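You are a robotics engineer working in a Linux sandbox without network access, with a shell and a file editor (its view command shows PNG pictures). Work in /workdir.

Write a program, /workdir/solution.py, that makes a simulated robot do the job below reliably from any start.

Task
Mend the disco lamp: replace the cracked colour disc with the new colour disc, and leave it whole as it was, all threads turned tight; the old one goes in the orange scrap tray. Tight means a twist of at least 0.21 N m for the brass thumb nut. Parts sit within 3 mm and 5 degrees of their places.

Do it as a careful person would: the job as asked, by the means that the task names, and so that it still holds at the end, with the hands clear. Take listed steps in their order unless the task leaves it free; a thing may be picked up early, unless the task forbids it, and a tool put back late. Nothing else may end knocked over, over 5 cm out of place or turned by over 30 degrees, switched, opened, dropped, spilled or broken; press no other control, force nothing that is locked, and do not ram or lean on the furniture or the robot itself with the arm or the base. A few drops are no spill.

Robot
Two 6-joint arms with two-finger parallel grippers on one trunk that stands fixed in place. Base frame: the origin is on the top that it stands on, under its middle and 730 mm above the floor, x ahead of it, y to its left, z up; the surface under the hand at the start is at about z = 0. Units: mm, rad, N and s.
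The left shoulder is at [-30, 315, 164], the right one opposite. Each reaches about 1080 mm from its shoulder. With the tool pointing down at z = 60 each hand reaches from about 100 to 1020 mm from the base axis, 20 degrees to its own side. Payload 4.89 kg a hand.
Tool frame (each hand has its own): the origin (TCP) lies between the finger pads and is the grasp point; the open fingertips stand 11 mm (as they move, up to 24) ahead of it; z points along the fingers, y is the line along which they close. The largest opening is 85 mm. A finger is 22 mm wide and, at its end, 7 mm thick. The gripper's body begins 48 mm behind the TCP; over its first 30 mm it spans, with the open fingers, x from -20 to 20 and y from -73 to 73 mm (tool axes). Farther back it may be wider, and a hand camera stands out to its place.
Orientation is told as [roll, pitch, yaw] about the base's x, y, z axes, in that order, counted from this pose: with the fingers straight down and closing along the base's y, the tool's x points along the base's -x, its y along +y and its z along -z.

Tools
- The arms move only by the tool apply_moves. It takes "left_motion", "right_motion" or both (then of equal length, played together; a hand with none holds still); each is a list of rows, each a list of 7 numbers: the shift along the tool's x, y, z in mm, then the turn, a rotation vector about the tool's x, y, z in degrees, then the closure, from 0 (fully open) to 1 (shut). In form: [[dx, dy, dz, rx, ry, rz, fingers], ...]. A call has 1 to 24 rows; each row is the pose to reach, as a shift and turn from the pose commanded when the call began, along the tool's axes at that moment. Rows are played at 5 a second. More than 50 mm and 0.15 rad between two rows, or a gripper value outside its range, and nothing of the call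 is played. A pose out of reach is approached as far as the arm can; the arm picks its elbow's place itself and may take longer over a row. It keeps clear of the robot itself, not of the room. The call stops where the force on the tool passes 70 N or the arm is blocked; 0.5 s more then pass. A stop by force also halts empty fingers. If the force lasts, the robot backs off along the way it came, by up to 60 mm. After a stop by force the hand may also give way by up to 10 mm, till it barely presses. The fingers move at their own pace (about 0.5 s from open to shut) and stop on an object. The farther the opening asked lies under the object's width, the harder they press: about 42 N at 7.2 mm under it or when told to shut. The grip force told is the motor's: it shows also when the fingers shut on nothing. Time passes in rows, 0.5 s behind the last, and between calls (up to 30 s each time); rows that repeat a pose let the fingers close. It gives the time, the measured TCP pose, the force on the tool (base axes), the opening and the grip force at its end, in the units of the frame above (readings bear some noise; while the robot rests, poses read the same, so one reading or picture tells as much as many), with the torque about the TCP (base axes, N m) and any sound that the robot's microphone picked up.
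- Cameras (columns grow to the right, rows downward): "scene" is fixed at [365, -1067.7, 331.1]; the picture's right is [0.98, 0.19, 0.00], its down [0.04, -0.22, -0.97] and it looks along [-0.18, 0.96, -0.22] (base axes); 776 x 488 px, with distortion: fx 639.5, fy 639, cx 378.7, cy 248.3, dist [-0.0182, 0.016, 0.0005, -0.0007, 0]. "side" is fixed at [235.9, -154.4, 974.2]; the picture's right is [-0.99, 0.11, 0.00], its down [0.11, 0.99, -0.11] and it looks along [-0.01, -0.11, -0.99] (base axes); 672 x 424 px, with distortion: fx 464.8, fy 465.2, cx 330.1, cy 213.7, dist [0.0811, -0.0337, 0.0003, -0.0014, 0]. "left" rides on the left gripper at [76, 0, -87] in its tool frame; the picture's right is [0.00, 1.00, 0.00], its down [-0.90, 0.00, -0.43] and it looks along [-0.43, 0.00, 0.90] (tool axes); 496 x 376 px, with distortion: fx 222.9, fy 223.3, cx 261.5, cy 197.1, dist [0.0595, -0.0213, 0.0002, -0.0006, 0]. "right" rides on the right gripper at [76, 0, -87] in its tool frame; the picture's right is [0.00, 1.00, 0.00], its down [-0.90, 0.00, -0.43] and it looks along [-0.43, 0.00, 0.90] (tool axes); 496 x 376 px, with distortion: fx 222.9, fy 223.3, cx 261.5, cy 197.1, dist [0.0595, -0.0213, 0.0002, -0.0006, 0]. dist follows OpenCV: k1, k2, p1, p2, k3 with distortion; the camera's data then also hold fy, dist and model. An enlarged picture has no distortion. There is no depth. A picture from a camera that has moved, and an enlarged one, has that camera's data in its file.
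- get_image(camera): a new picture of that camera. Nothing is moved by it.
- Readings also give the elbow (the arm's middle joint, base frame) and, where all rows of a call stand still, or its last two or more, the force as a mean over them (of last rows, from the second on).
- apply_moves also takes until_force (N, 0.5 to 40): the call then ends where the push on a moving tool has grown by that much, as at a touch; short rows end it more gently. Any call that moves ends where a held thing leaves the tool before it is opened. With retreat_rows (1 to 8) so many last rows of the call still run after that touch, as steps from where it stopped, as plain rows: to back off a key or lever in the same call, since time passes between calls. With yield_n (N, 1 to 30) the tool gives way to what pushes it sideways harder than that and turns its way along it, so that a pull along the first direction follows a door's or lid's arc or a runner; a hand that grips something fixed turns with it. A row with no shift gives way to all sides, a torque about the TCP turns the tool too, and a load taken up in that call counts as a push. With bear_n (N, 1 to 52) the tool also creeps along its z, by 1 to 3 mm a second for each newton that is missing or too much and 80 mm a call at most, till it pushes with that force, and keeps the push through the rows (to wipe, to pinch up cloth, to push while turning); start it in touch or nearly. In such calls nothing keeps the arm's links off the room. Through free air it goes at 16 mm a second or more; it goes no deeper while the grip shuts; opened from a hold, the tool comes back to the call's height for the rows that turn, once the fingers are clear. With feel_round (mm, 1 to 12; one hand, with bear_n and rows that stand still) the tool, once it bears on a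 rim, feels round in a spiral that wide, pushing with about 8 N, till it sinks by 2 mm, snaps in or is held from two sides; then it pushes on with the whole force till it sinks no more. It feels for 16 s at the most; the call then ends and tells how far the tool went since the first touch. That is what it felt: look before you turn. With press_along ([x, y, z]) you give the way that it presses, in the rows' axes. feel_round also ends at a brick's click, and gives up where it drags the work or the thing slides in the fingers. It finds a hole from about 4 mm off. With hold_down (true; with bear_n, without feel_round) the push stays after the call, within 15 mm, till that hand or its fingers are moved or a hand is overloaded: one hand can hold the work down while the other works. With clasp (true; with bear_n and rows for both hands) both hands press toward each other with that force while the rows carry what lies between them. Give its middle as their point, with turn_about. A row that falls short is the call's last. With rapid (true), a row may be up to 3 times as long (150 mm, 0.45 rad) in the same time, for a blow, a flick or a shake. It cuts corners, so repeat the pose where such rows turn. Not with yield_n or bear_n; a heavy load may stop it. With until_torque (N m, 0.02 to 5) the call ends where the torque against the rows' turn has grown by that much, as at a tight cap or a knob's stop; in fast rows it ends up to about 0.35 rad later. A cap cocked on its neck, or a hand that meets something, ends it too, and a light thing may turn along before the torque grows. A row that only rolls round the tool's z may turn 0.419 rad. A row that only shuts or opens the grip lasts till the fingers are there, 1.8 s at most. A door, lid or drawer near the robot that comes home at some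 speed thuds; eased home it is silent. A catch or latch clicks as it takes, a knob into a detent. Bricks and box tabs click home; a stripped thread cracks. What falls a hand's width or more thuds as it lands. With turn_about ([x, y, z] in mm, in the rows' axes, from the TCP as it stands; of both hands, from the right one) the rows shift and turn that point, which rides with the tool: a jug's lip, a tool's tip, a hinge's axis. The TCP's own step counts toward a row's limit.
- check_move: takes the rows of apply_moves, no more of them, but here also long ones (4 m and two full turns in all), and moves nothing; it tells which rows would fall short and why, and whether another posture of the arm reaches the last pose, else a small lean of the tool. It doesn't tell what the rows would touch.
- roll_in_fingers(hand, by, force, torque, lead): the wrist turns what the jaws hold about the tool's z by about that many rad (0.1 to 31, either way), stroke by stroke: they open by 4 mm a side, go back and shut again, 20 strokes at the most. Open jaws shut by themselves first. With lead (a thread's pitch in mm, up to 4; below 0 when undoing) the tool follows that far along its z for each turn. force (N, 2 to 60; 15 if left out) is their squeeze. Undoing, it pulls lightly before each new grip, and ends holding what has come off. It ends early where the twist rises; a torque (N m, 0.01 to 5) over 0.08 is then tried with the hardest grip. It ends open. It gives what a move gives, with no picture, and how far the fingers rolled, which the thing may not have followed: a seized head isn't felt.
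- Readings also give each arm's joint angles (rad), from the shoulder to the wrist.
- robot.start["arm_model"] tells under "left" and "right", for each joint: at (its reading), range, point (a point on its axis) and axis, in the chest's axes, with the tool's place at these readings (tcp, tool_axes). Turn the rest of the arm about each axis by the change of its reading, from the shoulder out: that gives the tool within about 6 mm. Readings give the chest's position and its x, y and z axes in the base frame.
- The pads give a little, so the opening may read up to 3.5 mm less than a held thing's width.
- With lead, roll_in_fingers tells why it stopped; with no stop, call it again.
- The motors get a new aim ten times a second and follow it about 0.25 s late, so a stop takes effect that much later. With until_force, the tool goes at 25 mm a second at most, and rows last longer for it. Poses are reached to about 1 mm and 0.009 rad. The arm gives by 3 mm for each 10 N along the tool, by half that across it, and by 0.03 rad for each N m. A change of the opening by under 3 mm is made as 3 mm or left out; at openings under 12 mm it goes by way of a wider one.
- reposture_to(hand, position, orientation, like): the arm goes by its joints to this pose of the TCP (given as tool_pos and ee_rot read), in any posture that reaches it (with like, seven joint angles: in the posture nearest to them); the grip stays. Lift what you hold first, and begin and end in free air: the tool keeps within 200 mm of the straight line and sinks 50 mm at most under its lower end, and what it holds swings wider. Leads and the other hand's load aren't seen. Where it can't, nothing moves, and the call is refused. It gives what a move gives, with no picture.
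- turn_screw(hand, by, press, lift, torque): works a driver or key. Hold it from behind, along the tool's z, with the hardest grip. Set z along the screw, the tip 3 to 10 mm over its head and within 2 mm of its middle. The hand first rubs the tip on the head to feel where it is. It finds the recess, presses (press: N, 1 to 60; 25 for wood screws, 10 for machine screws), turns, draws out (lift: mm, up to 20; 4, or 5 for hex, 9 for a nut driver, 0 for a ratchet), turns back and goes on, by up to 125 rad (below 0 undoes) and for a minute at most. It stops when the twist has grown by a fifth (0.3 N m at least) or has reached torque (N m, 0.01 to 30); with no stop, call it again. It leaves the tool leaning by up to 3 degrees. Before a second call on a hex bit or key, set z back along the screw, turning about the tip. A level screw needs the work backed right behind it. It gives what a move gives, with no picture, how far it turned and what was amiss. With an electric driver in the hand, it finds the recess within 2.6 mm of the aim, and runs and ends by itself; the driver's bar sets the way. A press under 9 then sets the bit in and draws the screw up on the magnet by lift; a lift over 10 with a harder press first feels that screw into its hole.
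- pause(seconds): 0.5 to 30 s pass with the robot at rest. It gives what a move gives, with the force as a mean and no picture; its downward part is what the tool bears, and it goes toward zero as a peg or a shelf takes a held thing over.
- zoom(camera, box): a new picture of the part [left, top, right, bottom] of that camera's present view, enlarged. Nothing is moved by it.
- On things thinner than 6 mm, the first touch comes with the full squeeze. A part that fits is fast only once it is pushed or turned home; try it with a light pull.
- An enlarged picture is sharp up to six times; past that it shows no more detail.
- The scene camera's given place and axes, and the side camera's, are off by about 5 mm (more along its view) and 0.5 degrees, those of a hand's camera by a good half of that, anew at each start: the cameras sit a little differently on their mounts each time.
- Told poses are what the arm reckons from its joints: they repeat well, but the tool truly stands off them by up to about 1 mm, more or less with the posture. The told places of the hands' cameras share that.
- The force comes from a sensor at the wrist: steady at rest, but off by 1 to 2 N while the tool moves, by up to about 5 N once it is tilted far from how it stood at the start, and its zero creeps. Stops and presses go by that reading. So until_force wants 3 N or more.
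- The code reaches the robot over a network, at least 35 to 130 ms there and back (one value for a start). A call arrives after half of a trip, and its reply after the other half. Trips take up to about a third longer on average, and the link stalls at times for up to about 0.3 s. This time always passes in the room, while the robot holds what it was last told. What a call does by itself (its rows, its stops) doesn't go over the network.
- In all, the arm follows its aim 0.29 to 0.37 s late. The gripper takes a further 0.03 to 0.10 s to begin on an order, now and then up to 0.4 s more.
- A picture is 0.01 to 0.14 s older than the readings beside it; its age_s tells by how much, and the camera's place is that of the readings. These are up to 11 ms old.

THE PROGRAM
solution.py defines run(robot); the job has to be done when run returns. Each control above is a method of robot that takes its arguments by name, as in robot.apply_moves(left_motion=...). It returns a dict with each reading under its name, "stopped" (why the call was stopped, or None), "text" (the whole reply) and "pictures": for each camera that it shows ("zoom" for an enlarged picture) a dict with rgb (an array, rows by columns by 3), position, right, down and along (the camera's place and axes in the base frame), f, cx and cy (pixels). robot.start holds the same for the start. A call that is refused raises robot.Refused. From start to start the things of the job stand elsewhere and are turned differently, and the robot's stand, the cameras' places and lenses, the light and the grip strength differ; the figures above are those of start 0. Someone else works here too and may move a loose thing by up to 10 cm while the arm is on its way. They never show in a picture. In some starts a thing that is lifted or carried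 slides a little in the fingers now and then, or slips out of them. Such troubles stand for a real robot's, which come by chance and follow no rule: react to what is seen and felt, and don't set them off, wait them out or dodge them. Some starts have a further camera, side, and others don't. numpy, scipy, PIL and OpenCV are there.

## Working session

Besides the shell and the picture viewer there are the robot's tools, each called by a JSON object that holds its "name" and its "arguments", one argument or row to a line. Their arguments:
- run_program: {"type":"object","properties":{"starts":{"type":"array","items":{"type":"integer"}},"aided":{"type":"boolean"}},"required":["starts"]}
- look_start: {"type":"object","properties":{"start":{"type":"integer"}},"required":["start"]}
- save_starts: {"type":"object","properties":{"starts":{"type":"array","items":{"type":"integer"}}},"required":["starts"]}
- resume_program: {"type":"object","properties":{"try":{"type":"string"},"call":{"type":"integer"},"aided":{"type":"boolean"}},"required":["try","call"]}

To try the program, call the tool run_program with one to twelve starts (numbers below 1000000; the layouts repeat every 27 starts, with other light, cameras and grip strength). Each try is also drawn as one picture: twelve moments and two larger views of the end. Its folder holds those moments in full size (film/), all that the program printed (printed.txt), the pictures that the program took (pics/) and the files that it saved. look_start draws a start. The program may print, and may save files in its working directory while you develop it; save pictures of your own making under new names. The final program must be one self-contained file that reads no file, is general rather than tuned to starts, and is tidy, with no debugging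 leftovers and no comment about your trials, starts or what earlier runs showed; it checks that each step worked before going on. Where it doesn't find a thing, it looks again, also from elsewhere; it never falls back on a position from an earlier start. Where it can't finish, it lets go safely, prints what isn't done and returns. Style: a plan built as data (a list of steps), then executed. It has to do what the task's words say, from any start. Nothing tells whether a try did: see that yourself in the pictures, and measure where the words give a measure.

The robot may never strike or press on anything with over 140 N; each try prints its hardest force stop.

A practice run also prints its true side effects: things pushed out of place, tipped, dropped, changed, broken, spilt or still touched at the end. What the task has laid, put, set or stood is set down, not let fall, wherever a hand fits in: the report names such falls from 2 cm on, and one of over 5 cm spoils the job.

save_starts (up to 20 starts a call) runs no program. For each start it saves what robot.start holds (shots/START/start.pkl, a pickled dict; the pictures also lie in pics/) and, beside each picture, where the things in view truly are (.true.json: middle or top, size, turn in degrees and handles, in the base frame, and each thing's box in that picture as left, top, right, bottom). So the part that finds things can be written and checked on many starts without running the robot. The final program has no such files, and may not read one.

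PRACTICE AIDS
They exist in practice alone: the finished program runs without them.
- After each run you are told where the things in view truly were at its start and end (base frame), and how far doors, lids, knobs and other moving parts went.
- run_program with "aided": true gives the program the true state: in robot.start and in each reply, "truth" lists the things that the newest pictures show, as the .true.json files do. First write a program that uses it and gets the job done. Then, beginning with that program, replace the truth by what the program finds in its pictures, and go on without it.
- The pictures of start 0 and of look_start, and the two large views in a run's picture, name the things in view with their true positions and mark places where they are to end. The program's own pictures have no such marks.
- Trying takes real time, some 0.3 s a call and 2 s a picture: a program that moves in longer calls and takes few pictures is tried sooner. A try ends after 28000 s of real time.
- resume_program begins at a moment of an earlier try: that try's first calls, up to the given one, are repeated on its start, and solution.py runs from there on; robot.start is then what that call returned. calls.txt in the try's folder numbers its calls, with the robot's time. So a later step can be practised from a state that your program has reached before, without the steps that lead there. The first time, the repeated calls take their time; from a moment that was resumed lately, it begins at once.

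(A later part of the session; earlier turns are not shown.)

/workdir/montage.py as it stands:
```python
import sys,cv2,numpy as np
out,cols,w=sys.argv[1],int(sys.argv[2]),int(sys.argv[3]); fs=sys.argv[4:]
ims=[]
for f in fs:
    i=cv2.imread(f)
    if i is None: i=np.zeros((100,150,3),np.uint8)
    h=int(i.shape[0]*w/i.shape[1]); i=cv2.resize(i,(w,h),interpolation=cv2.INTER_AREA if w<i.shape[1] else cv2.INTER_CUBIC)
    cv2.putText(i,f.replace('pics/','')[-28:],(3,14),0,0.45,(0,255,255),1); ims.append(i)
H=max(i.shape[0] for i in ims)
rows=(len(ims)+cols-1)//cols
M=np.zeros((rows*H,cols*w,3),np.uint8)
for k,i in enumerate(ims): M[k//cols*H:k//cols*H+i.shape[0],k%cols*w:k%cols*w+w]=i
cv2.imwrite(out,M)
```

View /workdir/runs/037_start96/film.png

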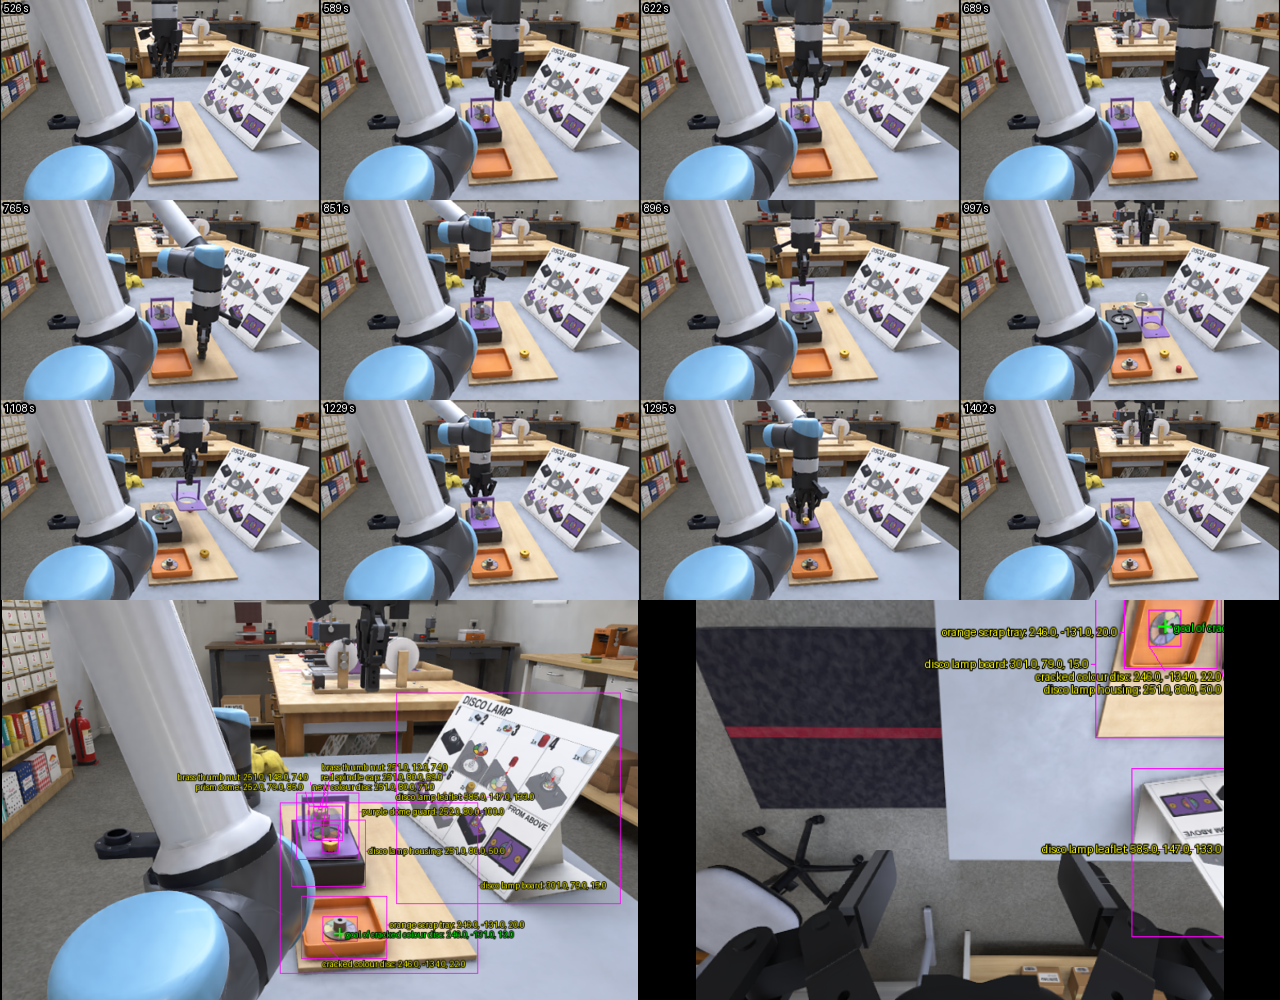

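{"name": "run_program", "arguments": {
  "starts": [17,18,19,20,21,22,23,24,25,26],
  "aided": false
}}

```text
start 17: the program ran to its end; ended at 803 s after 475 calls; force stops 0; side effects: none; picture: runs/038_start17/film.png
truly, at the start (base frame, mm): new colour disc middle [288.0, 268.0, 18.0], turned -23.0 degrees; prism dome middle [250.0, 80.0, 85.0], turned -90.0 degrees; purple dome guard middle [250.0, 80.0, 100.0], turned -90.0 degrees; red spindle cap middle [250.0, 80.0, 89.0], turned -90.0 degrees; brass thumb nut middle [250.0, 148.0, 74.0], turned -90.0 degrees; brass thumb nut middle [250.0, 12.0, 74.0], turned -90.0 degrees; cracked colour disc middle [250.0, 80.0, 71.0], turned -90.0 degrees; disco scrap top [245.0, -130.0, 13.0], turned -90.0 degrees; disco lamp leaflet middle [595.0, 166.0, 133.0], turned -81.0 degrees; disco lamp board middle [300.0, 80.0, 15.0], turned -90.0 degrees; disco lamp housing middle [250.0, 80.0, 50.0], turned -90.0 degrees; orange scrap tray middle [245.0, -130.0, 20.0], turned -90.0 degrees
truly, at the end (base frame, mm): new colour disc middle [249.0, 80.0, 71.0], turned -22.0 degrees; prism dome middle [250.0, 80.0, 85.0], turned -89.0 degrees; purple dome guard middle [249.0, 81.0, 100.0], turned -89.0 degrees; red spindle cap middle [249.0, 80.0, 89.0], turned -91.0 degrees; brass thumb nut middle [248.0, 148.0, 74.0], turned -153.0 degrees; brass thumb nut middle [249.0, 12.0, 74.0], turned -155.0 degrees; cracked colour disc middle [245.0, -133.0, 22.0], turned -90.0 degrees; disco scrap top [245.0, -130.0, 13.0], turned -90.0 degrees; disco lamp housing middle [249.0, 80.0, 50.0], turned -90.0 degrees; disco lamp board middle [300.0, 80.0, 15.0], turned -90.0 degrees; disco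 lamp leaflet middle [595.0, 166.0, 133.0], turned -81.0 degrees; orange scrap tray middle [245.0, -130.0, 20.0], turned -90.0 degrees
The lamp is mended.

start 18: the program ran to its end; ended at 784 s after 445 calls; force stops 0; side effects: none; picture: runs/038_start18/film.png
truly, at the start (base frame, mm): new colour disc middle [204.0, -80.0, 18.0], turned 46.0 degrees; prism dome middle [262.0, -262.0, 85.0], turned -45.0 degrees; purple dome guard middle [262.0, -262.0, 100.0], turned -45.0 degrees; red spindle cap middle [262.0, -262.0, 89.0], turned -45.0 degrees; brass thumb nut middle [214.0, -214.0, 74.0], turned -45.0 degrees; brass thumb nut middle [310.0, -310.0, 74.0], turned -45.0 degrees; cracked colour disc middle [262.0, -262.0, 71.0], turned -45.0 degrees; disco scrap top [407.0, -414.0, 13.0], turned -45.0 degrees; disco lamp leaflet middle [424.0, 3.0, 133.0], turned -52.0 degrees; orange scrap tray middle [407.0, -414.0, 20.0], turned -45.0 degrees; disco lamp board middle [297.0, -226.0, 15.0], turned -45.0 degrees; disco lamp housing middle [262.0, -262.0, 50.0], turned -45.0 degrees
truly, at the end (base frame, mm): new colour disc middle [262.0, -263.0, 71.0], turned 45.0 degrees; prism dome middle [262.0, -263.0, 85.0], turned -45.0 degrees; purple dome guard middle [262.0, -264.0, 100.0], turned -45.0 degrees; red spindle cap middle [261.0, -263.0, 89.0], turned -45.0 degrees; brass thumb nut middle [213.0, -215.0, 74.0], turned -129.0 degrees; brass thumb nut middle [309.0, -311.0, 74.0], turned -94.0 degrees; cracked colour disc middle [410.0, -418.0, 22.0], turned -45.0 degrees; disco scrap top [407.0, -414.0, 13.0], turned -45.0 degrees; disco lamp housing middle [261.0, -263.0, 50.0], turned -45.0 degrees; disco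 lamp board middle [297.0, -227.0, 15.0], turned -45.0 degrees; disco lamp leaflet middle [424.0, 3.0, 133.0], turned -52.0 degrees; orange scrap tray middle [407.0, -414.0, 20.0], turned -45.0 degrees
The lamp is mended.

start 19: the program ran to its end; ended at 829 s after 455 calls; force stops 0; side effects: none; picture: runs/038_start19/film.png
truly, at the start (base frame, mm): new colour disc middle [182.0, -74.0, 18.0], turned 121.0 degrees; prism dome middle [262.0, -262.0, 85.0], turned -45.0 degrees; purple dome guard middle [262.0, -262.0, 100.0], turned -45.0 degrees; red spindle cap middle [262.0, -262.0, 89.0], turned -45.0 degrees; brass thumb nut middle [214.0, -214.0, 74.0], turned -45.0 degrees; brass thumb nut middle [310.0, -310.0, 74.0], turned -45.0 degrees; cracked colour disc middle [262.0, -262.0, 71.0], turned -45.0 degrees; disco scrap top [407.0, -414.0, 13.0], turned -45.0 degrees; disco lamp leaflet middle [470.0, -3.0, 133.0], turned -37.0 degrees; orange scrap tray middle [407.0, -414.0, 20.0], turned -45.0 degrees; disco lamp board middle [297.0, -226.0, 15.0], turned -45.0 degrees; disco lamp housing middle [262.0, -262.0, 50.0], turned -45.0 degrees
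truly, at the end (base frame, mm): new colour disc middle [263.0, -264.0, 71.0], turned 120.0 degrees; prism dome middle [263.0, -264.0, 85.0], turned -45.0 degrees; purple dome guard middle [262.0, -264.0, 100.0], turned -45.0 degrees; red spindle cap middle [263.0, -264.0, 89.0], turned -51.0 degrees; brass thumb nut middle [215.0, -216.0, 74.0], turned -106.0 degrees; brass thumb nut middle [311.0, -312.0, 74.0], turned -116.0 degrees; cracked colour disc middle [410.0, -415.0, 22.0], turned -45.0 degrees; disco scrap top [409.0, -414.0, 13.0], turned -45.0 degrees; disco lamp housing middle [263.0, -264.0, 50.0], turned -45.0 degrees; disco lamp board middle [299.0, -227.0, 15.0], turned -45.0 degrees; disco lamp leaflet middle [470.0, -3.0, 133.0], turned -37.0 degrees; orange scrap tray middle [409.0, -414.0, 20.0], turned -45.0 degrees
The lamp is mended.

start 20: the program ran to its end; ended at 814 s after 451 calls; force stops 0; side effects: none; picture: runs/038_start20/film.png
truly, at the start (base frame, mm): new colour disc middle [143.0, -136.0, 22.0], turned 19.0 degrees; prism dome middle [262.0, -262.0, 85.0], turned -45.0 degrees; purple dome guard middle [262.0, -262.0, 100.0], turned -45.0 degrees; red spindle cap middle [262.0, -262.0, 89.0], turned -45.0 degrees; brass thumb nut middle [214.0, -214.0, 74.0], turned -45.0 degrees; brass thumb nut middle [310.0, -310.0, 74.0], turned -45.0 degrees; cracked colour disc middle [262.0, -262.0, 71.0], turned -45.0 degrees; disco scrap top [407.0, -414.0, 13.0], turned -45.0 degrees; disco lamp leaflet middle [453.0, -18.0, 133.0], turned -41.0 degrees; orange scrap tray middle [407.0, -414.0, 20.0], turned -45.0 degrees; disco lamp board middle [297.0, -226.0, 15.0], turned -45.0 degrees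; disco lamp housing middle [262.0, -262.0, 50.0], turned -45.0 degrees
truly, at the end (base frame, mm): new colour disc middle [261.0, -263.0, 71.0], turned 20.0 degrees; prism dome middle [261.0, -263.0, 85.0], turned -45.0 degrees; purple dome guard middle [261.0, -263.0, 100.0], turned -46.0 degrees; red spindle cap middle [261.0, -263.0, 89.0], turned -45.0 degrees; brass thumb nut middle [213.0, -215.0, 74.0], turned -127.0 degrees; brass thumb nut middle [309.0, -311.0, 74.0], turned -125.0 degrees; cracked colour disc middle [406.0, -418.0, 22.0], turned -44.0 degrees; disco scrap top [407.0, -414.0, 13.0], turned -45.0 degrees; disco lamp housing middle [261.0, -263.0, 50.0], turned -45.0 degrees; disco lamp board middle [298.0, -227.0, 15.0], turned -45.0 degrees; disco lamp leaflet middle [453.0, -18.0, 133.0], turned -41.0 degrees; orange scrap tray middle [407.0, -414.0, 20.0], turned -45.0 degrees
The lamp is mended.

start 21: the program ran to its end; ended at 835 s after 470 calls; force stops 0; side effects: none; picture: runs/038_start21/film.png
truly, at the start (base frame, mm): new colour disc middle [100.0, -170.0, 18.0], turned 156.0 degrees; prism dome middle [262.0, -262.0, 85.0], turned -45.0 degrees; purple dome guard middle [262.0, -262.0, 100.0], turned -45.0 degrees; red spindle cap middle [262.0, -262.0, 89.0], turned -45.0 degrees; brass thumb nut middle [214.0, -214.0, 74.0], turned -45.0 degrees; brass thumb nut middle [310.0, -310.0, 74.0], turned -45.0 degrees; cracked colour disc middle [262.0, -262.0, 71.0], turned -45.0 degrees; disco scrap top [407.0, -414.0, 13.0], turned -45.0 degrees; disco lamp leaflet middle [439.0, -3.0, 133.0], turned -46.0 degrees; orange scrap tray middle [407.0, -414.0, 20.0], turned -45.0 degrees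; disco lamp board middle [297.0, -226.0, 15.0], turned -45.0 degrees; disco lamp housing middle [262.0, -262.0, 50.0], turned -45.0 degrees
truly, at the end (base frame, mm): new colour disc middle [263.0, -259.0, 71.0], turned 156.0 degrees; prism dome middle [263.0, -259.0, 85.0], turned -45.0 degrees; purple dome guard middle [263.0, -260.0, 100.0], turned -46.0 degrees; red spindle cap middle [263.0, -260.0, 89.0], turned -45.0 degrees; brass thumb nut middle [215.0, -212.0, 74.0], turned -121.0 degrees; brass thumb nut middle [311.0, -308.0, 74.0], turned -94.0 degrees; cracked colour disc middle [407.0, -414.0, 22.0], turned -45.0 degrees; disco scrap top [408.0, -413.0, 13.0], turned -45.0 degrees; disco lamp housing middle [263.0, -260.0, 50.0], turned -45.0 degrees; disco lamp board middle [298.0, -225.0, 15.0], turned -45.0 degrees; disco lamp leaflet middle [439.0, -3.0, 133.0], turned -46.0 degrees; orange scrap tray middle [408.0, -413.0, 20.0], turned -45.0 degrees
fit left nut: the fingers missed the left nut
The lamp is mended.

start 22: the program ran to its end; ended at 802 s after 440 calls; force stops 0; side effects: none; picture: runs/038_start22/film.png
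truly, at the start (base frame, mm): new colour disc middle [283.0, 257.0, 18.0], turned 150.0 degrees; prism dome middle [250.0, 80.0, 85.0], turned -90.0 degrees; purple dome guard middle [250.0, 80.0, 100.0], turned -90.0 degrees; red spindle cap middle [250.0, 80.0, 89.0], turned -90.0 degrees; brass thumb nut middle [250.0, 148.0, 74.0], turned -90.0 degrees; brass thumb nut middle [250.0, 12.0, 74.0], turned -90.0 degrees; cracked colour disc middle [250.0, 80.0, 71.0], turned -90.0 degrees; disco scrap top [245.0, -130.0, 13.0], turned -90.0 degrees; disco lamp leaflet middle [553.0, 257.0, 133.0], turned -87.0 degrees; disco lamp board middle [300.0, 80.0, 15.0], turned -90.0 degrees; disco lamp housing middle [250.0, 80.0, 50.0], turned -90.0 degrees
truly, at the end (base frame, mm): new colour disc middle [249.0, 81.0, 71.0], turned 158.0 degrees; prism dome middle [250.0, 81.0, 85.0], turned -94.0 degrees; purple dome guard middle [249.0, 81.0, 100.0], turned -90.0 degrees; red spindle cap middle [249.0, 81.0, 89.0], turned -90.0 degrees; brass thumb nut middle [249.0, 149.0, 74.0], turned -153.0 degrees; brass thumb nut middle [249.0, 13.0, 74.0], turned -120.0 degrees; cracked colour disc middle [245.0, -130.0, 22.0], turned -90.0 degrees; disco scrap top [245.0, -130.0, 13.0], turned -90.0 degrees; disco lamp housing middle [249.0, 81.0, 50.0], turned -90.0 degrees; disco lamp board middle [300.0, 80.0, 15.0], turned -90.0 degrees; disco lamp leaflet middle [553.0, 257.0, 133.0], turned -87.0 degrees; orange scrap tray middle [245.0, -130.0, 20.0], turned -90.0 degrees
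The lamp is mended.

start 23: the program ran to its end; ended at 800 s after 444 calls; force stops 0; side effects: none; picture: runs/038_start23/film.png
truly, at the start (base frame, mm): new colour disc middle [77.0, -155.0, 18.0], turned 171.0 degrees; prism dome middle [262.0, -262.0, 85.0], turned -45.0 degrees; purple dome guard middle [262.0, -262.0, 100.0], turned -45.0 degrees; red spindle cap middle [262.0, -262.0, 89.0], turned -45.0 degrees; brass thumb nut middle [214.0, -214.0, 74.0], turned -45.0 degrees; brass thumb nut middle [310.0, -310.0, 74.0], turned -45.0 degrees; cracked colour disc middle [262.0, -262.0, 71.0], turned -45.0 degrees; disco scrap top [407.0, -414.0, 13.0], turned -45.0 degrees; disco lamp leaflet middle [476.0, -4.0, 133.0], turned -55.0 degrees; orange scrap tray middle [407.0, -414.0, 20.0], turned -45.0 degrees; disco lamp board middle [297.0, -226.0, 15.0], turned -45.0 degrees; disco lamp housing middle [262.0, -262.0, 50.0], turned -45.0 degrees
truly, at the end (base frame, mm): new colour disc middle [262.0, -263.0, 71.0], turned 170.0 degrees; prism dome middle [262.0, -263.0, 85.0], turned -45.0 degrees; purple dome guard middle [262.0, -263.0, 100.0], turned -45.0 degrees; red spindle cap middle [262.0, -263.0, 89.0], turned -45.0 degrees; brass thumb nut middle [214.0, -215.0, 74.0], turned -123.0 degrees; brass thumb nut middle [310.0, -311.0, 74.0], turned -111.0 degrees; cracked colour disc middle [410.0, -417.0, 22.0], turned -45.0 degrees; disco scrap top [408.0, -414.0, 13.0], turned -45.0 degrees; disco lamp housing middle [262.0, -263.0, 50.0], turned -45.0 degrees; disco lamp board middle [299.0, -226.0, 15.0], turned -45.0 degrees; disco lamp leaflet middle [476.0, -4.0, 133.0], turned -55.0 degrees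; orange scrap tray middle [408.0, -414.0, 20.0], turned -45.0 degrees
The lamp is mended.

start 24: the program ran to its end; ended at 795 s after 459 calls; force stops 0; side effects: none; picture: runs/038_start24/film.png
truly, at the start (base frame, mm): new colour disc middle [175.0, -90.0, 18.0], turned 70.0 degrees; prism dome middle [262.0, -262.0, 85.0], turned -45.0 degrees; purple dome guard middle [262.0, -262.0, 100.0], turned -45.0 degrees; red spindle cap middle [262.0, -262.0, 89.0], turned -45.0 degrees; brass thumb nut middle [214.0, -214.0, 74.0], turned -45.0 degrees; brass thumb nut middle [310.0, -310.0, 74.0], turned -45.0 degrees; cracked colour disc middle [262.0, -262.0, 71.0], turned -45.0 degrees; disco scrap top [407.0, -414.0, 13.0], turned -45.0 degrees; disco lamp leaflet middle [450.0, 9.0, 133.0], turned -55.0 degrees; disco lamp housing middle [262.0, -262.0, 50.0], turned -45.0 degrees; orange scrap tray middle [407.0, -414.0, 20.0], turned -45.0 degrees; disco lamp board middle [297.0, -226.0, 15.0], turned -45.0 degrees
truly, at the end (base frame, mm): new colour disc middle [260.0, -263.0, 71.0], turned 69.0 degrees; prism dome middle [259.0, -263.0, 85.0], turned -45.0 degrees; purple dome guard middle [260.0, -262.0, 100.0], turned -45.0 degrees; red spindle cap middle [260.0, -263.0, 89.0], turned -45.0 degrees; brass thumb nut middle [212.0, -215.0, 74.0], turned -127.0 degrees; brass thumb nut middle [308.0, -311.0, 74.0], turned -111.0 degrees; cracked colour disc middle [405.0, -418.0, 22.0], turned -45.0 degrees; disco scrap top [407.0, -414.0, 13.0], turned -45.0 degrees; disco lamp housing middle [260.0, -263.0, 50.0], turned -45.0 degrees; disco lamp board middle [297.0, -227.0, 15.0], turned -45.0 degrees;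 disco lamp leaflet middle [450.0, 9.0, 133.0], turned -55.0 degrees; orange scrap tray middle [407.0, -414.0, 20.0], turned -45.0 degrees
The lamp is mended.

start 25: the program ran to its end; ended at 838 s after 474 calls; force stops 0; side effects: none; picture: runs/038_start25/film.png
truly, at the start (base frame, mm): new colour disc middle [210.0, 258.0, 18.0], turned 113.0 degrees; prism dome middle [250.0, 80.0, 85.0], turned -90.0 degrees; purple dome guard middle [250.0, 80.0, 100.0], turned -90.0 degrees; red spindle cap middle [250.0, 80.0, 89.0], turned -90.0 degrees; brass thumb nut middle [250.0, 148.0, 74.0], turned -90.0 degrees; brass thumb nut middle [250.0, 12.0, 74.0], turned -90.0 degrees; cracked colour disc middle [250.0, 80.0, 71.0], turned -90.0 degrees; disco scrap top [245.0, -130.0, 13.0], turned -90.0 degrees; disco lamp leaflet middle [565.0, 240.0, 133.0], turned -98.0 degrees; disco lamp housing middle [250.0, 80.0, 50.0], turned -90.0 degrees; disco lamp board middle [300.0, 80.0, 15.0], turned -90.0 degrees; orange scrap tray middle [245.0, -130.0, 20.0], turned -90.0 degrees
truly, at the end (base frame, mm): new colour disc middle [248.0, 80.0, 71.0], turned 112.0 degrees; prism dome middle [249.0, 80.0, 85.0], turned -86.0 degrees; purple dome guard middle [248.0, 80.0, 100.0], turned -91.0 degrees; red spindle cap middle [248.0, 79.0, 89.0], turned -90.0 degrees; brass thumb nut middle [249.0, 147.0, 74.0], turned -168.0 degrees; brass thumb nut middle [248.0, 11.0, 74.0], turned -160.0 degrees; cracked colour disc middle [244.0, -130.0, 22.0], turned -90.0 degrees; disco scrap top [245.0, -131.0, 13.0], turned -90.0 degrees; disco lamp housing middle [248.0, 79.0, 50.0], turned -90.0 degrees; disco lamp board middle [300.0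, 79.0, 15.0], turned -90.0 degrees; disco lamp leaflet middle [565.0, 240.0, 133.0], turned -98.0 degrees; orange scrap tray middle [245.0, -131.0, 20.0], turned -90.0 degrees
The lamp is mended.

start 26: the program ran to its end; ended at 105 s after 88 calls; force stops 0; side effects: none; picture: runs/038_start26/film.png
truly, at the start (base frame, mm): new colour disc middle [151.0, -122.0, 18.0], turned 147.0 degrees; prism dome middle [262.0, -262.0, 85.0], turned -45.0 degrees; purple dome guard middle [262.0, -262.0, 100.0], turned -45.0 degrees; red spindle cap middle [262.0, -262.0, 89.0], turned -45.0 degrees; brass thumb nut middle [214.0, -214.0, 74.0], turned -45.0 degrees; brass thumb nut middle [310.0, -310.0, 74.0], turned -45.0 degrees; cracked colour disc middle [262.0, -262.0, 71.0], turned -45.0 degrees; disco scrap top [407.0, -414.0, 13.0], turned -45.0 degrees; disco lamp leaflet middle [487.0, 10.0, 133.0], turned -51.0 degrees; orange scrap tray middle [407.0, -414.0, 20.0], turned -45.0 degrees; disco lamp board middle [297.0, -226.0, 15.0], turned -45.0 degrees; disco lamp housing middle [262.0, -262.0, 50.0], turned -45.0 degrees
truly, at the end (base frame, mm): new colour disc middle [151.0, -122.0, 18.0], turned 147.0 degrees; prism dome middle [262.0, -262.0, 85.0], turned -45.0 degrees; purple dome guard middle [262.0, -262.0, 100.0], turned -45.0 degrees; red spindle cap middle [262.0, -262.0, 89.0], turned -45.0 degrees; brass thumb nut middle [214.0, -214.0, 74.0], turned -45.0 degrees; brass thumb nut middle [310.0, -310.0, 74.0], turned -45.0 degrees; cracked colour disc middle [262.0, -262.0, 71.0], turned -45.0 degrees; disco scrap top [407.0, -414.0, 13.0], turned -45.0 degrees; disco lamp housing middle [262.0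, -262.0, 50.0], turned -45.0 degrees; orange scrap tray middle [407.0, -414.0, 20.0], turned -45.0 degrees; disco lamp board middle [297.0, -226.0, 15.0], turned -45.0 degrees
unscrew right nut: the place is out of reach
unscrew right nut: the place is out of reach
unscrew right nut: the place is out of reach
unscrew right nut: the place is out of reach
unscrew right nut: the place is out of reach
unscrew right nut: stopped in row 4 (right hand): the arm was blocked (arm near the robot's body); the commanded pose is now the measured one
Not done: unscrew right nut; set aside right nut; unscrew left nut; set aside left nut; set aside guard; set aside dome; set aside cap; scrap cracked disc; fit new disc; fit cap; fit dome; fit guard; fit left nut; tighten left nut; fit right nut; tighten right nut; check scrap cracked disc; inspect
```

```bash
cd /workdir && cp solution.py dev/solution_038.py; for d in runs/038_*; do echo "== $d"; cat $d/printed.txt | cut -c1-200; done
```

```text
== runs/038_start17
The lamp is mended.
== runs/038_start18
The lamp is mended.
== runs/038_start19
The lamp is mended.
== runs/038_start20
The lamp is mended.
== runs/038_start21
fit left nut: the fingers missed the left nut
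The lamp is mended.
== runs/038_start22
The lamp is mended.
== runs/038_start23
The lamp is mended.
== runs/038_start24
The lamp is mended.
== runs/038_start25
The lamp is mended.
== runs/038_start26
unscrew right nut: the place is out of reach
unscrew right nut: the place is out of reach
unscrew right nut: the place is out of reach
unscrew right nut: the place is out of reach
unscrew right nut: the place is out of reach
unscrew right nut: stopped in row 4 (right hand): the arm was blocked (arm near the robot's body); the commanded pose is now the measured one
Not done: unscrew right nut; set aside right nut; unscrew left nut; set aside left nut; set aside guard; set aside dome; set aside cap; scrap cracked disc; fit new disc; fit cap; fit dome; fit guard; 
```

```bash
cd /workdir && ls runs/038_start26 runs/038_start26/pics | head -70; cut -c1-260 runs/038_start26/calls.txt
```

```text
runs/038_start26:
calls.txt
film
film.png
pics
printed.txt
solution.py

runs/038_start26/pics:
000_left.json
000_left.png
000_right.json
000_right.png
000_scene.json
000_scene.png
000_side.json
000_side.png
005_right.json
005_right.png
007_right.json
007_right.png
010_zoom.json
010_zoom.png
011_zoom.json
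011_zoom.png
013_zoom.json
013_zoom.png
014_zoom.json
014_zoom.png
017_zoom.json
017_zoom.png
018_zoom.json
018_zoom.png
020_right.json
020_right.png
023_right.json
023_right.png
025_right.json
025_right.png
026_zoom.json
026_zoom.png
031_zoom.json
031_zoom.png
036_zoom.json
036_zoom.png
041_zoom.json
041_zoom.png
046_zoom.json
046_zoom.png
050_zoom.json
050_zoom.png
053_right.json
053_right.png
065_zoom.json
065_zoom.png
074_zoom.json
074_zoom.png
1 3.8 s apply_moves
2 4.7 s apply_moves
3 7.6 s apply_moves
4 7.7 s get_image
5 11.0 s apply_moves
6 11.1 s get_image
7 13.6 s apply_moves
8 13.7 s zoom
9 13.9 s zoom
10 17.8 s apply_moves
11 17.8 s zoom
12 18.1 s zoom
13 23.7 s apply_moves
14 23.8 s zoom
15 24.0 s zoom
16 28.4 s apply_moves
17 28.4 s get_image
18 31.7 s apply_moves
19 31.8 s get_image
20 35.0 s apply_moves
21 35.1 s get_image
22 35.9 s zoom
23 39.6 s check_move
24 39.7 s check_move
25 43.4 s apply_moves
26 43.5 s zoom
27 46.9 s check_move
28 47.0 s check_move
29 49.8 s apply_moves
30 49.8 s zoom
31 53.3 s check_move
32 53.4 s check_move
33 55.1 s apply_moves
34 55.2 s zoom
35 58.3 s check_move
36 58.4 s check_move
37 61.1 s apply_moves
38 61.2 s zoom
39 61.4 s check_move
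40 61.5 s check_move
41 63.2 s apply_moves
42 63.2 s zoom
43 66.8 s apply_moves
44 66.9 s get_image
45 67.6 s check_move
46 67.7 s check_move
47 67.8 s check_move
48 67.9 s check_move
49 68.0 s check_move
50 68.1 s check_move
51 68.2 s check_move
52 68.3 s check_move
53 68.4 s check_move
54 68.5 s check_move
55 71.8 s apply_moves
56 71.8 s zoom
57 73.5 s check_move
58 73.6 s check_move
59 73.7 s check_move
60 73.8 s check_move
61 73.9 s check_move
62 74.0 s check_move
63 75.9 s apply_moves
64 76.0 s zoom
65 80.2 s apply_moves
66 81.2 s apply_moves
67 82.1 s apply_moves
68 83.8 s apply_moves
69 85.1 s apply_moves
70 86.2 s apply_moves
71 87.0 s apply_moves
72 87.9 s apply_moves
73 89.4 s apply_moves
74 90.5 s apply_moves
75 91.4 s apply_moves
76 92.2 s apply_moves
77 93.5 s apply_moves
78 94.8 s apply_moves
79 95.7 s apply_moves
80 96.6 s apply_moves
81 97.9 s apply_moves
82 98.9 s apply_moves
83 99.8 s apply_moves
84 100.7 s apply_moves
85 102.0 s apply_moves
86 103.0 s apply_moves
87 103.9 s apply_moves
88 104.8 s apply_moves
```

View /workdir/runs/038_start26/film.png

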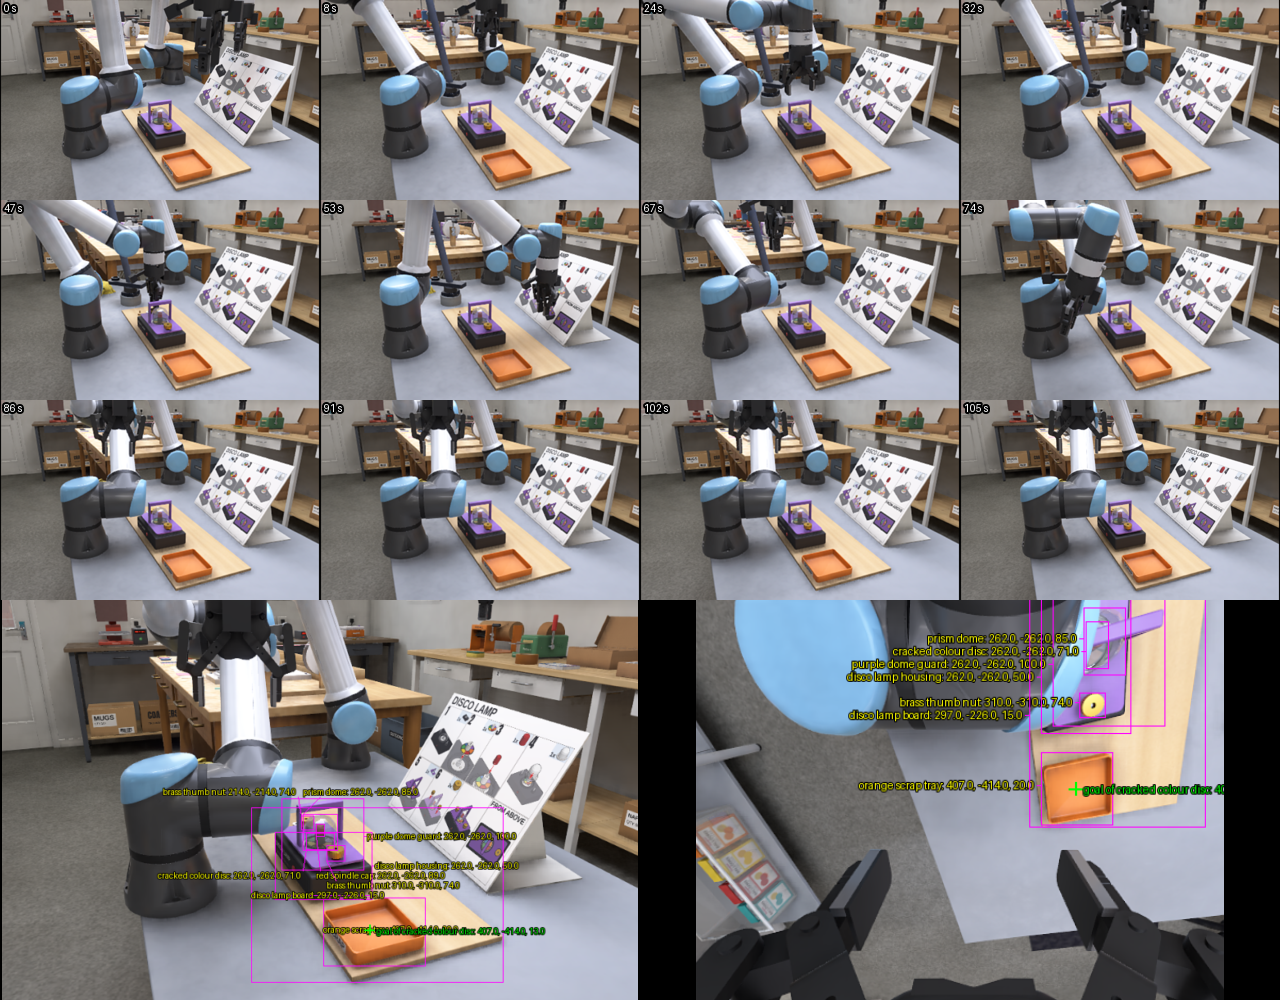

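```bash
cd /workdir && P=runs/038_start26/pics; python3 montage.py /tmp/m26.png 4 400 $P/007_right.png $P/020_right.png $P/023_right.png $P/025_right.png $P/026_zoom.png $P/031_zoom.png $P/036_zoom.png $P/041_zoom.png $P/046_zoom.png $P/050_zoom.png $P/053_right.png $P/065_zoom.png; cat $P/053_right.json; sed -n 200,520p dev/part1.py
```

```text
{"position": [156.7, -388.4, 427.9], "right": [-0.7069, 0.7073, 0.001], "down": [0.64, 0.639, 0.4268], "along": [0.3014, 0.3023, -0.9043], "f": 222.9, "cx": 261.5, "cy": 197.1, "fy": 223.3, "dist": [0.0595, -0.0213, 0.0002, -0.0006, 0], "model": "radial", "age_s": 0.103}
Fit = namedtuple("Fit", "top axis share")


class View:
    """A picture with its camera; fix is the camera's mounting error (shift and turn)."""

    def __init__(self, picture, fix=np.zeros(6)):
        self.picture = picture
        self.focal = np.array([picture["f"], picture.get("fy", picture["f"])])
        self.middle = np.array([picture["cx"], picture["cy"]])
        self.dist = picture.get("dist", [0] * 5)
        axes = Rotation.from_matrix(np.column_stack([picture[k] for k in ("right", "down", "along")]))
        self.place = picture["position"] + axes.apply(fix[:3])
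        self.axes = (axes * Rotation.from_rotvec(fix[3:])).as_matrix()

    def scale(self, point):
        """Pixels to a mm at the point."""
        return self.focal[0] / max((point - self.place) @ self.axes[:, 2], 1)

    def pixel(self, points):
        q = (points - self.place) @ self.axes
        x, y = (np.clip(q[..., i] / np.maximum(q[..., 2], 1e-3), -1.6, 1.6) for i in (0, 1))
        k1, k2, p1, p2, k3 = self.dist
        r = x * x + y * y
        grow = 1 + r * (k1 + r * (k2 + r * k3))
        bent = [x * grow + 2 * p1 * x * y + p2 * (r + 2 * x * x), y * grow + p1 * (r + 2 * y * y) + 2 * p2 * x * y]
        return np.stack(bent, -1) * self.focal + self.middle

    def sample(self, image, points, border=cv2.BORDER_REPLICATE):
        return cv2.remap(image, self.pixel(points).astype(np.float32), None, cv2.INTER_LINEAR, borderMode=border)

    @cached_property
    def tones(self):
        """The picture on a scale that shows edges in shade as well as in light."""
        return cv2.GaussianBlur(np.log(self.picture["rgb"].astype(np.float32) + 25), (0, 0), 1.0)

    def colour(self, name):
        """How much, from 0 to 1, each pixel has a colour."""
        rgb = cv2.GaussianBlur(self.picture["rgb"].astype(np.float32) / 255, (0, 0), 0.7)
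        hue, strength, light = cv2.split(cv2.cvtColor(rgb, cv2.COLOR_RGB2HSV))
        if name == "lamp":
            return np.maximum(np.clip((0.7 - light) / 0.3, 0, 1), self.colour("purple"))
        middle, spread, full = {"purple": (270, 25, 0.3), "orange": (25, 18, 0.65), "wood": (40, 35, 0.15)}[name]
        near = np.exp(-(((hue - middle + 180) % 360 - 180) / spread) ** 2)
        return near * np.clip(strength / full, 0, 1) ** 2 * np.clip(light / 0.3, 0, 1)


def find_block(views, colour, layers, middle, reach, yaws, step=2):
    """Where level rectangles (half length, half width, height) stand out best in a colour: block and contrast."""
    rim = 12
    size = np.hypot(*layers[0][:2]) + 2 * rim
    patch, n = grid(np.zeros(3), np.eye(3), size, step), round(size / step)
    score = 0
    for length, width, height in layers:
        points = grid(middle * [1, 1, 0] + height * UP, np.eye(3), reach + n * step, step)
        flat = sum(view.sample(view.colour(colour), points, cv2.BORDER_CONSTANT) for view in views)
        maps = []
        for yaw in yaws:
            outside = Block(np.zeros(3), yaw, (length, width)).outside(patch)
            inside, around = (outside < 0) & (outside > -3 * rim), (outside >= 0) & (outside < rim)
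            maps.append(cv2.filter2D(flat, -1, inside / inside.sum() - around / around.sum())[n:-n, n:-n])
        score = score + np.array(maps) / len(layers)
    k, i, j = np.unravel_index(score.argmax(), score.shape)
    return Block(points[n + i, n + j] * [1, 1, 0] + layers[0][2] * UP, yaws[k], layers[0][:2]), score.max()


def roughness(image):
    return np.linalg.norm(cv2.morphologyEx(image, cv2.MORPH_GRADIENT, np.ones((3, 3))), axis=2)


def spokes(view, top, axis, arc):
    """Directions round the axis, over an arc counted from the camera's side."""
    side = unit(np.cross(axis, view.place - top))
    angles = np.radians(np.arange(arc[0] + 2.5, arc[1], 5))[:, None]
    return np.cos(angles) * np.cross(side, axis) + np.sin(angles) * side


def slopes(view, points):
    """The picture laid on a grid of points, as the products xx, xy and yy of its slopes."""
    flat = cv2.GaussianBlur(view.sample(view.tones, points), (0, 0), 1.0)
    gx, gy = cv2.Sobel(flat, -1, 1, 0), cv2.Sobel(flat, -1, 0, 1)
    return np.array([gx * gx, gx * gy, gy * gy]).sum(3)


def edge_score(xx, xy, yy, x, y):
    """How clearly, from 0 to 1, an edge runs across the direction (x, y)."""
    across = np.sqrt(abs(xx * x * x + 2 * xy * x * y + yy * y * y))
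    along = np.sqrt(abs(xx + yy - across * across))
    return np.maximum(across - along, 0) / (across + 0.3)


def ring_scores(view, rings, top, axis, reach, step, warp=np.eye(3)):
    """Places within reach of top, and how well the picture's edges follow the rings at each."""
    axes, n = swing(UP, axis), round(reach / step)
    score = np.zeros((2 * n + 1, 2 * n + 1))
    for radius, under, arc in rings:
        flat = slopes(view, grid(top - under * axis, warp @ axes, reach + radius + 2 * step, step))
        for x, y, _ in spokes(view, top, axis, arc)[::2] @ axes:
            i, j = (flat.shape[1] // 2 - n + round(radius * d / step) for d in (y, x))
            score += edge_score(*flat[:, i:i + 2 * n + 1, j:j + 2 * n + 1], x, y)
    return grid(top, warp @ axes, reach, step).reshape(-1, 3), score.ravel()


def fit_rings(view, rings, top, axis, loose, warp):
    """Draw coaxial rings onto the edges next to them; if loose, their height and tilt give as well."""
    axes, scale = swing(UP, axis), view.scale(top)
    ways = [spokes(view, top, axis, arc) for _, _, arc in rings]
    shape = np.vstack([radius * way @ warp - under * axis for (radius, under, _), way in zip(rings, ways)])
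    tangents = np.cross(axis, np.vstack(ways))
    near = max(0.18, 0.8 / scale)

    def pose(x):
        tilt = Rotation.from_rotvec(axes[:, :2] @ x[3:] * 4 * loose, degrees=True)
        return top + axes @ (x[:3] * [1, 1, 3 * loose]), tilt.as_matrix()

    def outline(x, shift=0):
        place, turn = pose(x)
        return view.pixel(place + (shape + shift) @ turn.T)

    def misses(x):
        return clear * np.sum((outline(x) - edges) * normal, axis=1) / scale

    x = np.zeros(5)
    for span in (0.8, 0.6, 0.5, 0.4, 0.3):
        at = outline(x)
        normal = (outline(x, 0.1 * tangents) - at)[:, ::-1] * [1, -1]
        normal /= np.linalg.norm(normal, axis=1, keepdims=True) + 1e-9
        offsets = np.linspace(-1, 1, 41) * max(span * scale, 3)
        line = at[:, None] + offsets[:, None] * normal[:, None]
        ahead, behind = (cv2.remap(view.tones, (line + s * normal[:, None]).astype(np.float32), None, cv2.INTER_CUBIC,
                                   borderMode=cv2.BORDER_REPLICATE) for s in (1, -1))
        slope = np.linalg.norm(ahead - behind, axis=2)
        best = slope.argmax(1)
        edges = at + offsets[best, None] * normal
        clear = (best > 0) & (best < 40) & (slope.max(1) > 0.02)
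        x = least_squares(lambda x: np.r_[misses(x), x[2:] * near], x, loss="cauchy", f_scale=max(near, span / 4)).x
    place, turn = pose(x)
    met = np.split(clear & (abs(misses(x)) < near), np.cumsum([len(way) for way in ways])[:-1])
    return Fit(place, turn @ axis, 1 / np.mean([1 / max(ring.mean(), 0.01) for ring in met]))


def find_rings(view, rings, guesses, reach, warp=np.eye(3)):
    """The best fit within reach of a guess (top, axis). With a single guess, its height and tilt are kept."""
    hits = []
    for top, axis in guesses:
        places, score = ring_scores(view, rings, top, axis, reach, min(0.4, rings[0][0] / 10), warp)
        hits.append((score.max(), places[score.argmax()], axis))
    hits.sort(key=lambda hit: -hit[0])
    fits = [fit_rings(view, rings, top, axis, len(guesses) > 1, warp) for _, top, axis in hits[:4]]
    return max(fits, key=lambda fit: fit.share)


def measure(view, rings, top, axis, others, reach, warp=np.eye(3)):
    """Fit rings at the height and tilt expected, unless the picture speaks for those of another guess."""
    kept = find_rings(view, rings, [(top, axis)], reach, warp)
    if kept.share >= CLEAR:
        return kept
    free = find_rings(view, rings, others, reach, warp)
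    alike = np.linalg.norm(free.top - kept.top) < 1.5 and angle(free.axis, kept.axis) < 2
    if alike or free.share < kept.share + 0.06:
        return kept._replace(share=max(kept.share, free.share))
    return free


def change_scores(view, earlier, top, size, reach):
    """Places within reach of top, and how much it looks as if a thing of a size had come there since earlier."""
    places = grid(top, np.eye(3), reach, 2)
    now, before = (v.sample(v.tones, places) for v in (view, earlier))
    change = now - before - np.median(now - before, axis=(0, 1))
    score = np.linalg.norm(change, axis=2) + roughness(now) - roughness(before)
    return places.reshape(-1, 3), cv2.GaussianBlur(score, (0, 0), size / 3).ravel()


def lying(kind, ground, axis):
    """The top of a round part that lies on a point of the ground with its axis at any tilt."""
    drop = max(radius * np.hypot(*axis[:2]) + depth * axis[2]
               for radius, *ends in kind.pieces + kind.hood for depth in ends)
    return ground + kind.foot / 2 * axis * [1, 1, 0] + drop * UP


def contour(pieces, eye):
    """The short strokes (start, end) of a round part's rims and flanks that show from a point in its own frame."""
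    lines = []
    for radius, upper, lower in pieces:
        turns = np.linspace(0, 2 * np.pi, int(12 + 2 * radius))
        rim = radius * np.c_[np.cos(turns), np.sin(turns), 0 * turns]
        flank, depths = radius * unit(np.cross(eye, UP)), np.linspace(upper, lower, int((lower - upper) / 2) + 2)
        lines += [rim - upper * UP, rim - lower * UP] + [side * flank - depths[:, None] * UP for side in (1, -1)]
    strokes = np.concatenate([np.stack([line[:-1], line[1:]], 1) for line in lines])
    rays = strokes.mean(1)[:, None] + np.geomspace(0.5, 4 * pieces[0][0], 24)[:, None] * unit(eye)
    out, depth = np.hypot(rays[..., 0], rays[..., 1]), -rays[..., 2]
    hidden = [(out < radius - 0.3) & (depth > upper + 0.1) & (depth < lower - 0.1) for radius, upper, lower in pieces]
    return strokes[~np.any(hidden, axis=(0, 2))]


def find_fallen(views, kind, ground):
    """How a round part lies, at whatever tilt, near a point on the ground."""
    size = kind.pieces[0][0]
    middle, reach, step = ground + 0.8 * size * UP, 8 + 0.6 * size, 0.35 + size / 60
    n, half = round(reach / step), round((reach + 2.2 * size + 12) / step)
    ways = np.arange(12) * np.pi / 12
    windows = []
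    for view in views:
        flat = slopes(view, grid(middle, np.eye(3), half * step, step))
        maps = [cv2.blur(cv2.dilate(edge_score(*flat, np.cos(way), np.sin(way)), None), (3, 3)) for way in ways]
        windows.append(np.lib.stride_tricks.sliding_window_view(np.array(maps), (2 * n + 1, 2 * n + 1), (1, 2)))

    def trial(tilt, turn, rise):
        axes = about("yz", [tilt, turn])
        axis = axes[:, 2]
        top = lying(kind, ground + rise * UP, axis)
        met = total = 0
        for view, window in zip(views, windows):
            rays = top + contour(kind.pieces, (view.place - top) @ axes) @ axes.T - view.place
            flat = (view.place - middle + rays * (middle - view.place)[2] / rays[..., 2:])[..., :2] / step
            (dx, dy), (j, i) = (flat[:, 1] - flat[:, 0]).T, np.rint(flat.mean(1)).astype(int).T + half - n
            way = np.rint(np.arctan2(dx, -dy) / ways[1]).astype(int) % 12
            met = met + np.tensordot(np.hypot(dx, dy), window[way, i, j], 1)
            total += np.hypot(dx, dy).sum()
        i, j = np.unravel_index(met.argmax(), met.shape)
        fit = Fit(top + step * np.r_[j - n, i - n, 0], axis, met.max() / total)
        return met.max() - 0.3 * total, fit, np.array([tilt, turn, rise])

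    rough = [trial(tilt, turn, rise) for rise in (0, 6) for tilt in range(0, 181, 15)
             for turn in np.linspace(0, 360, round(24 * np.sin(np.radians(tilt))) or 1, endpoint=False)]
    rough.sort(key=lambda hit: -hit[0])
    fine = [trial(*lie + change) for *_, lie in rough[:6] for change in product((-5, 0, 5), (-6, 0, 6), (-2, 0, 2))]
    return max(fine, key=lambda hit: hit[0])[1]
```

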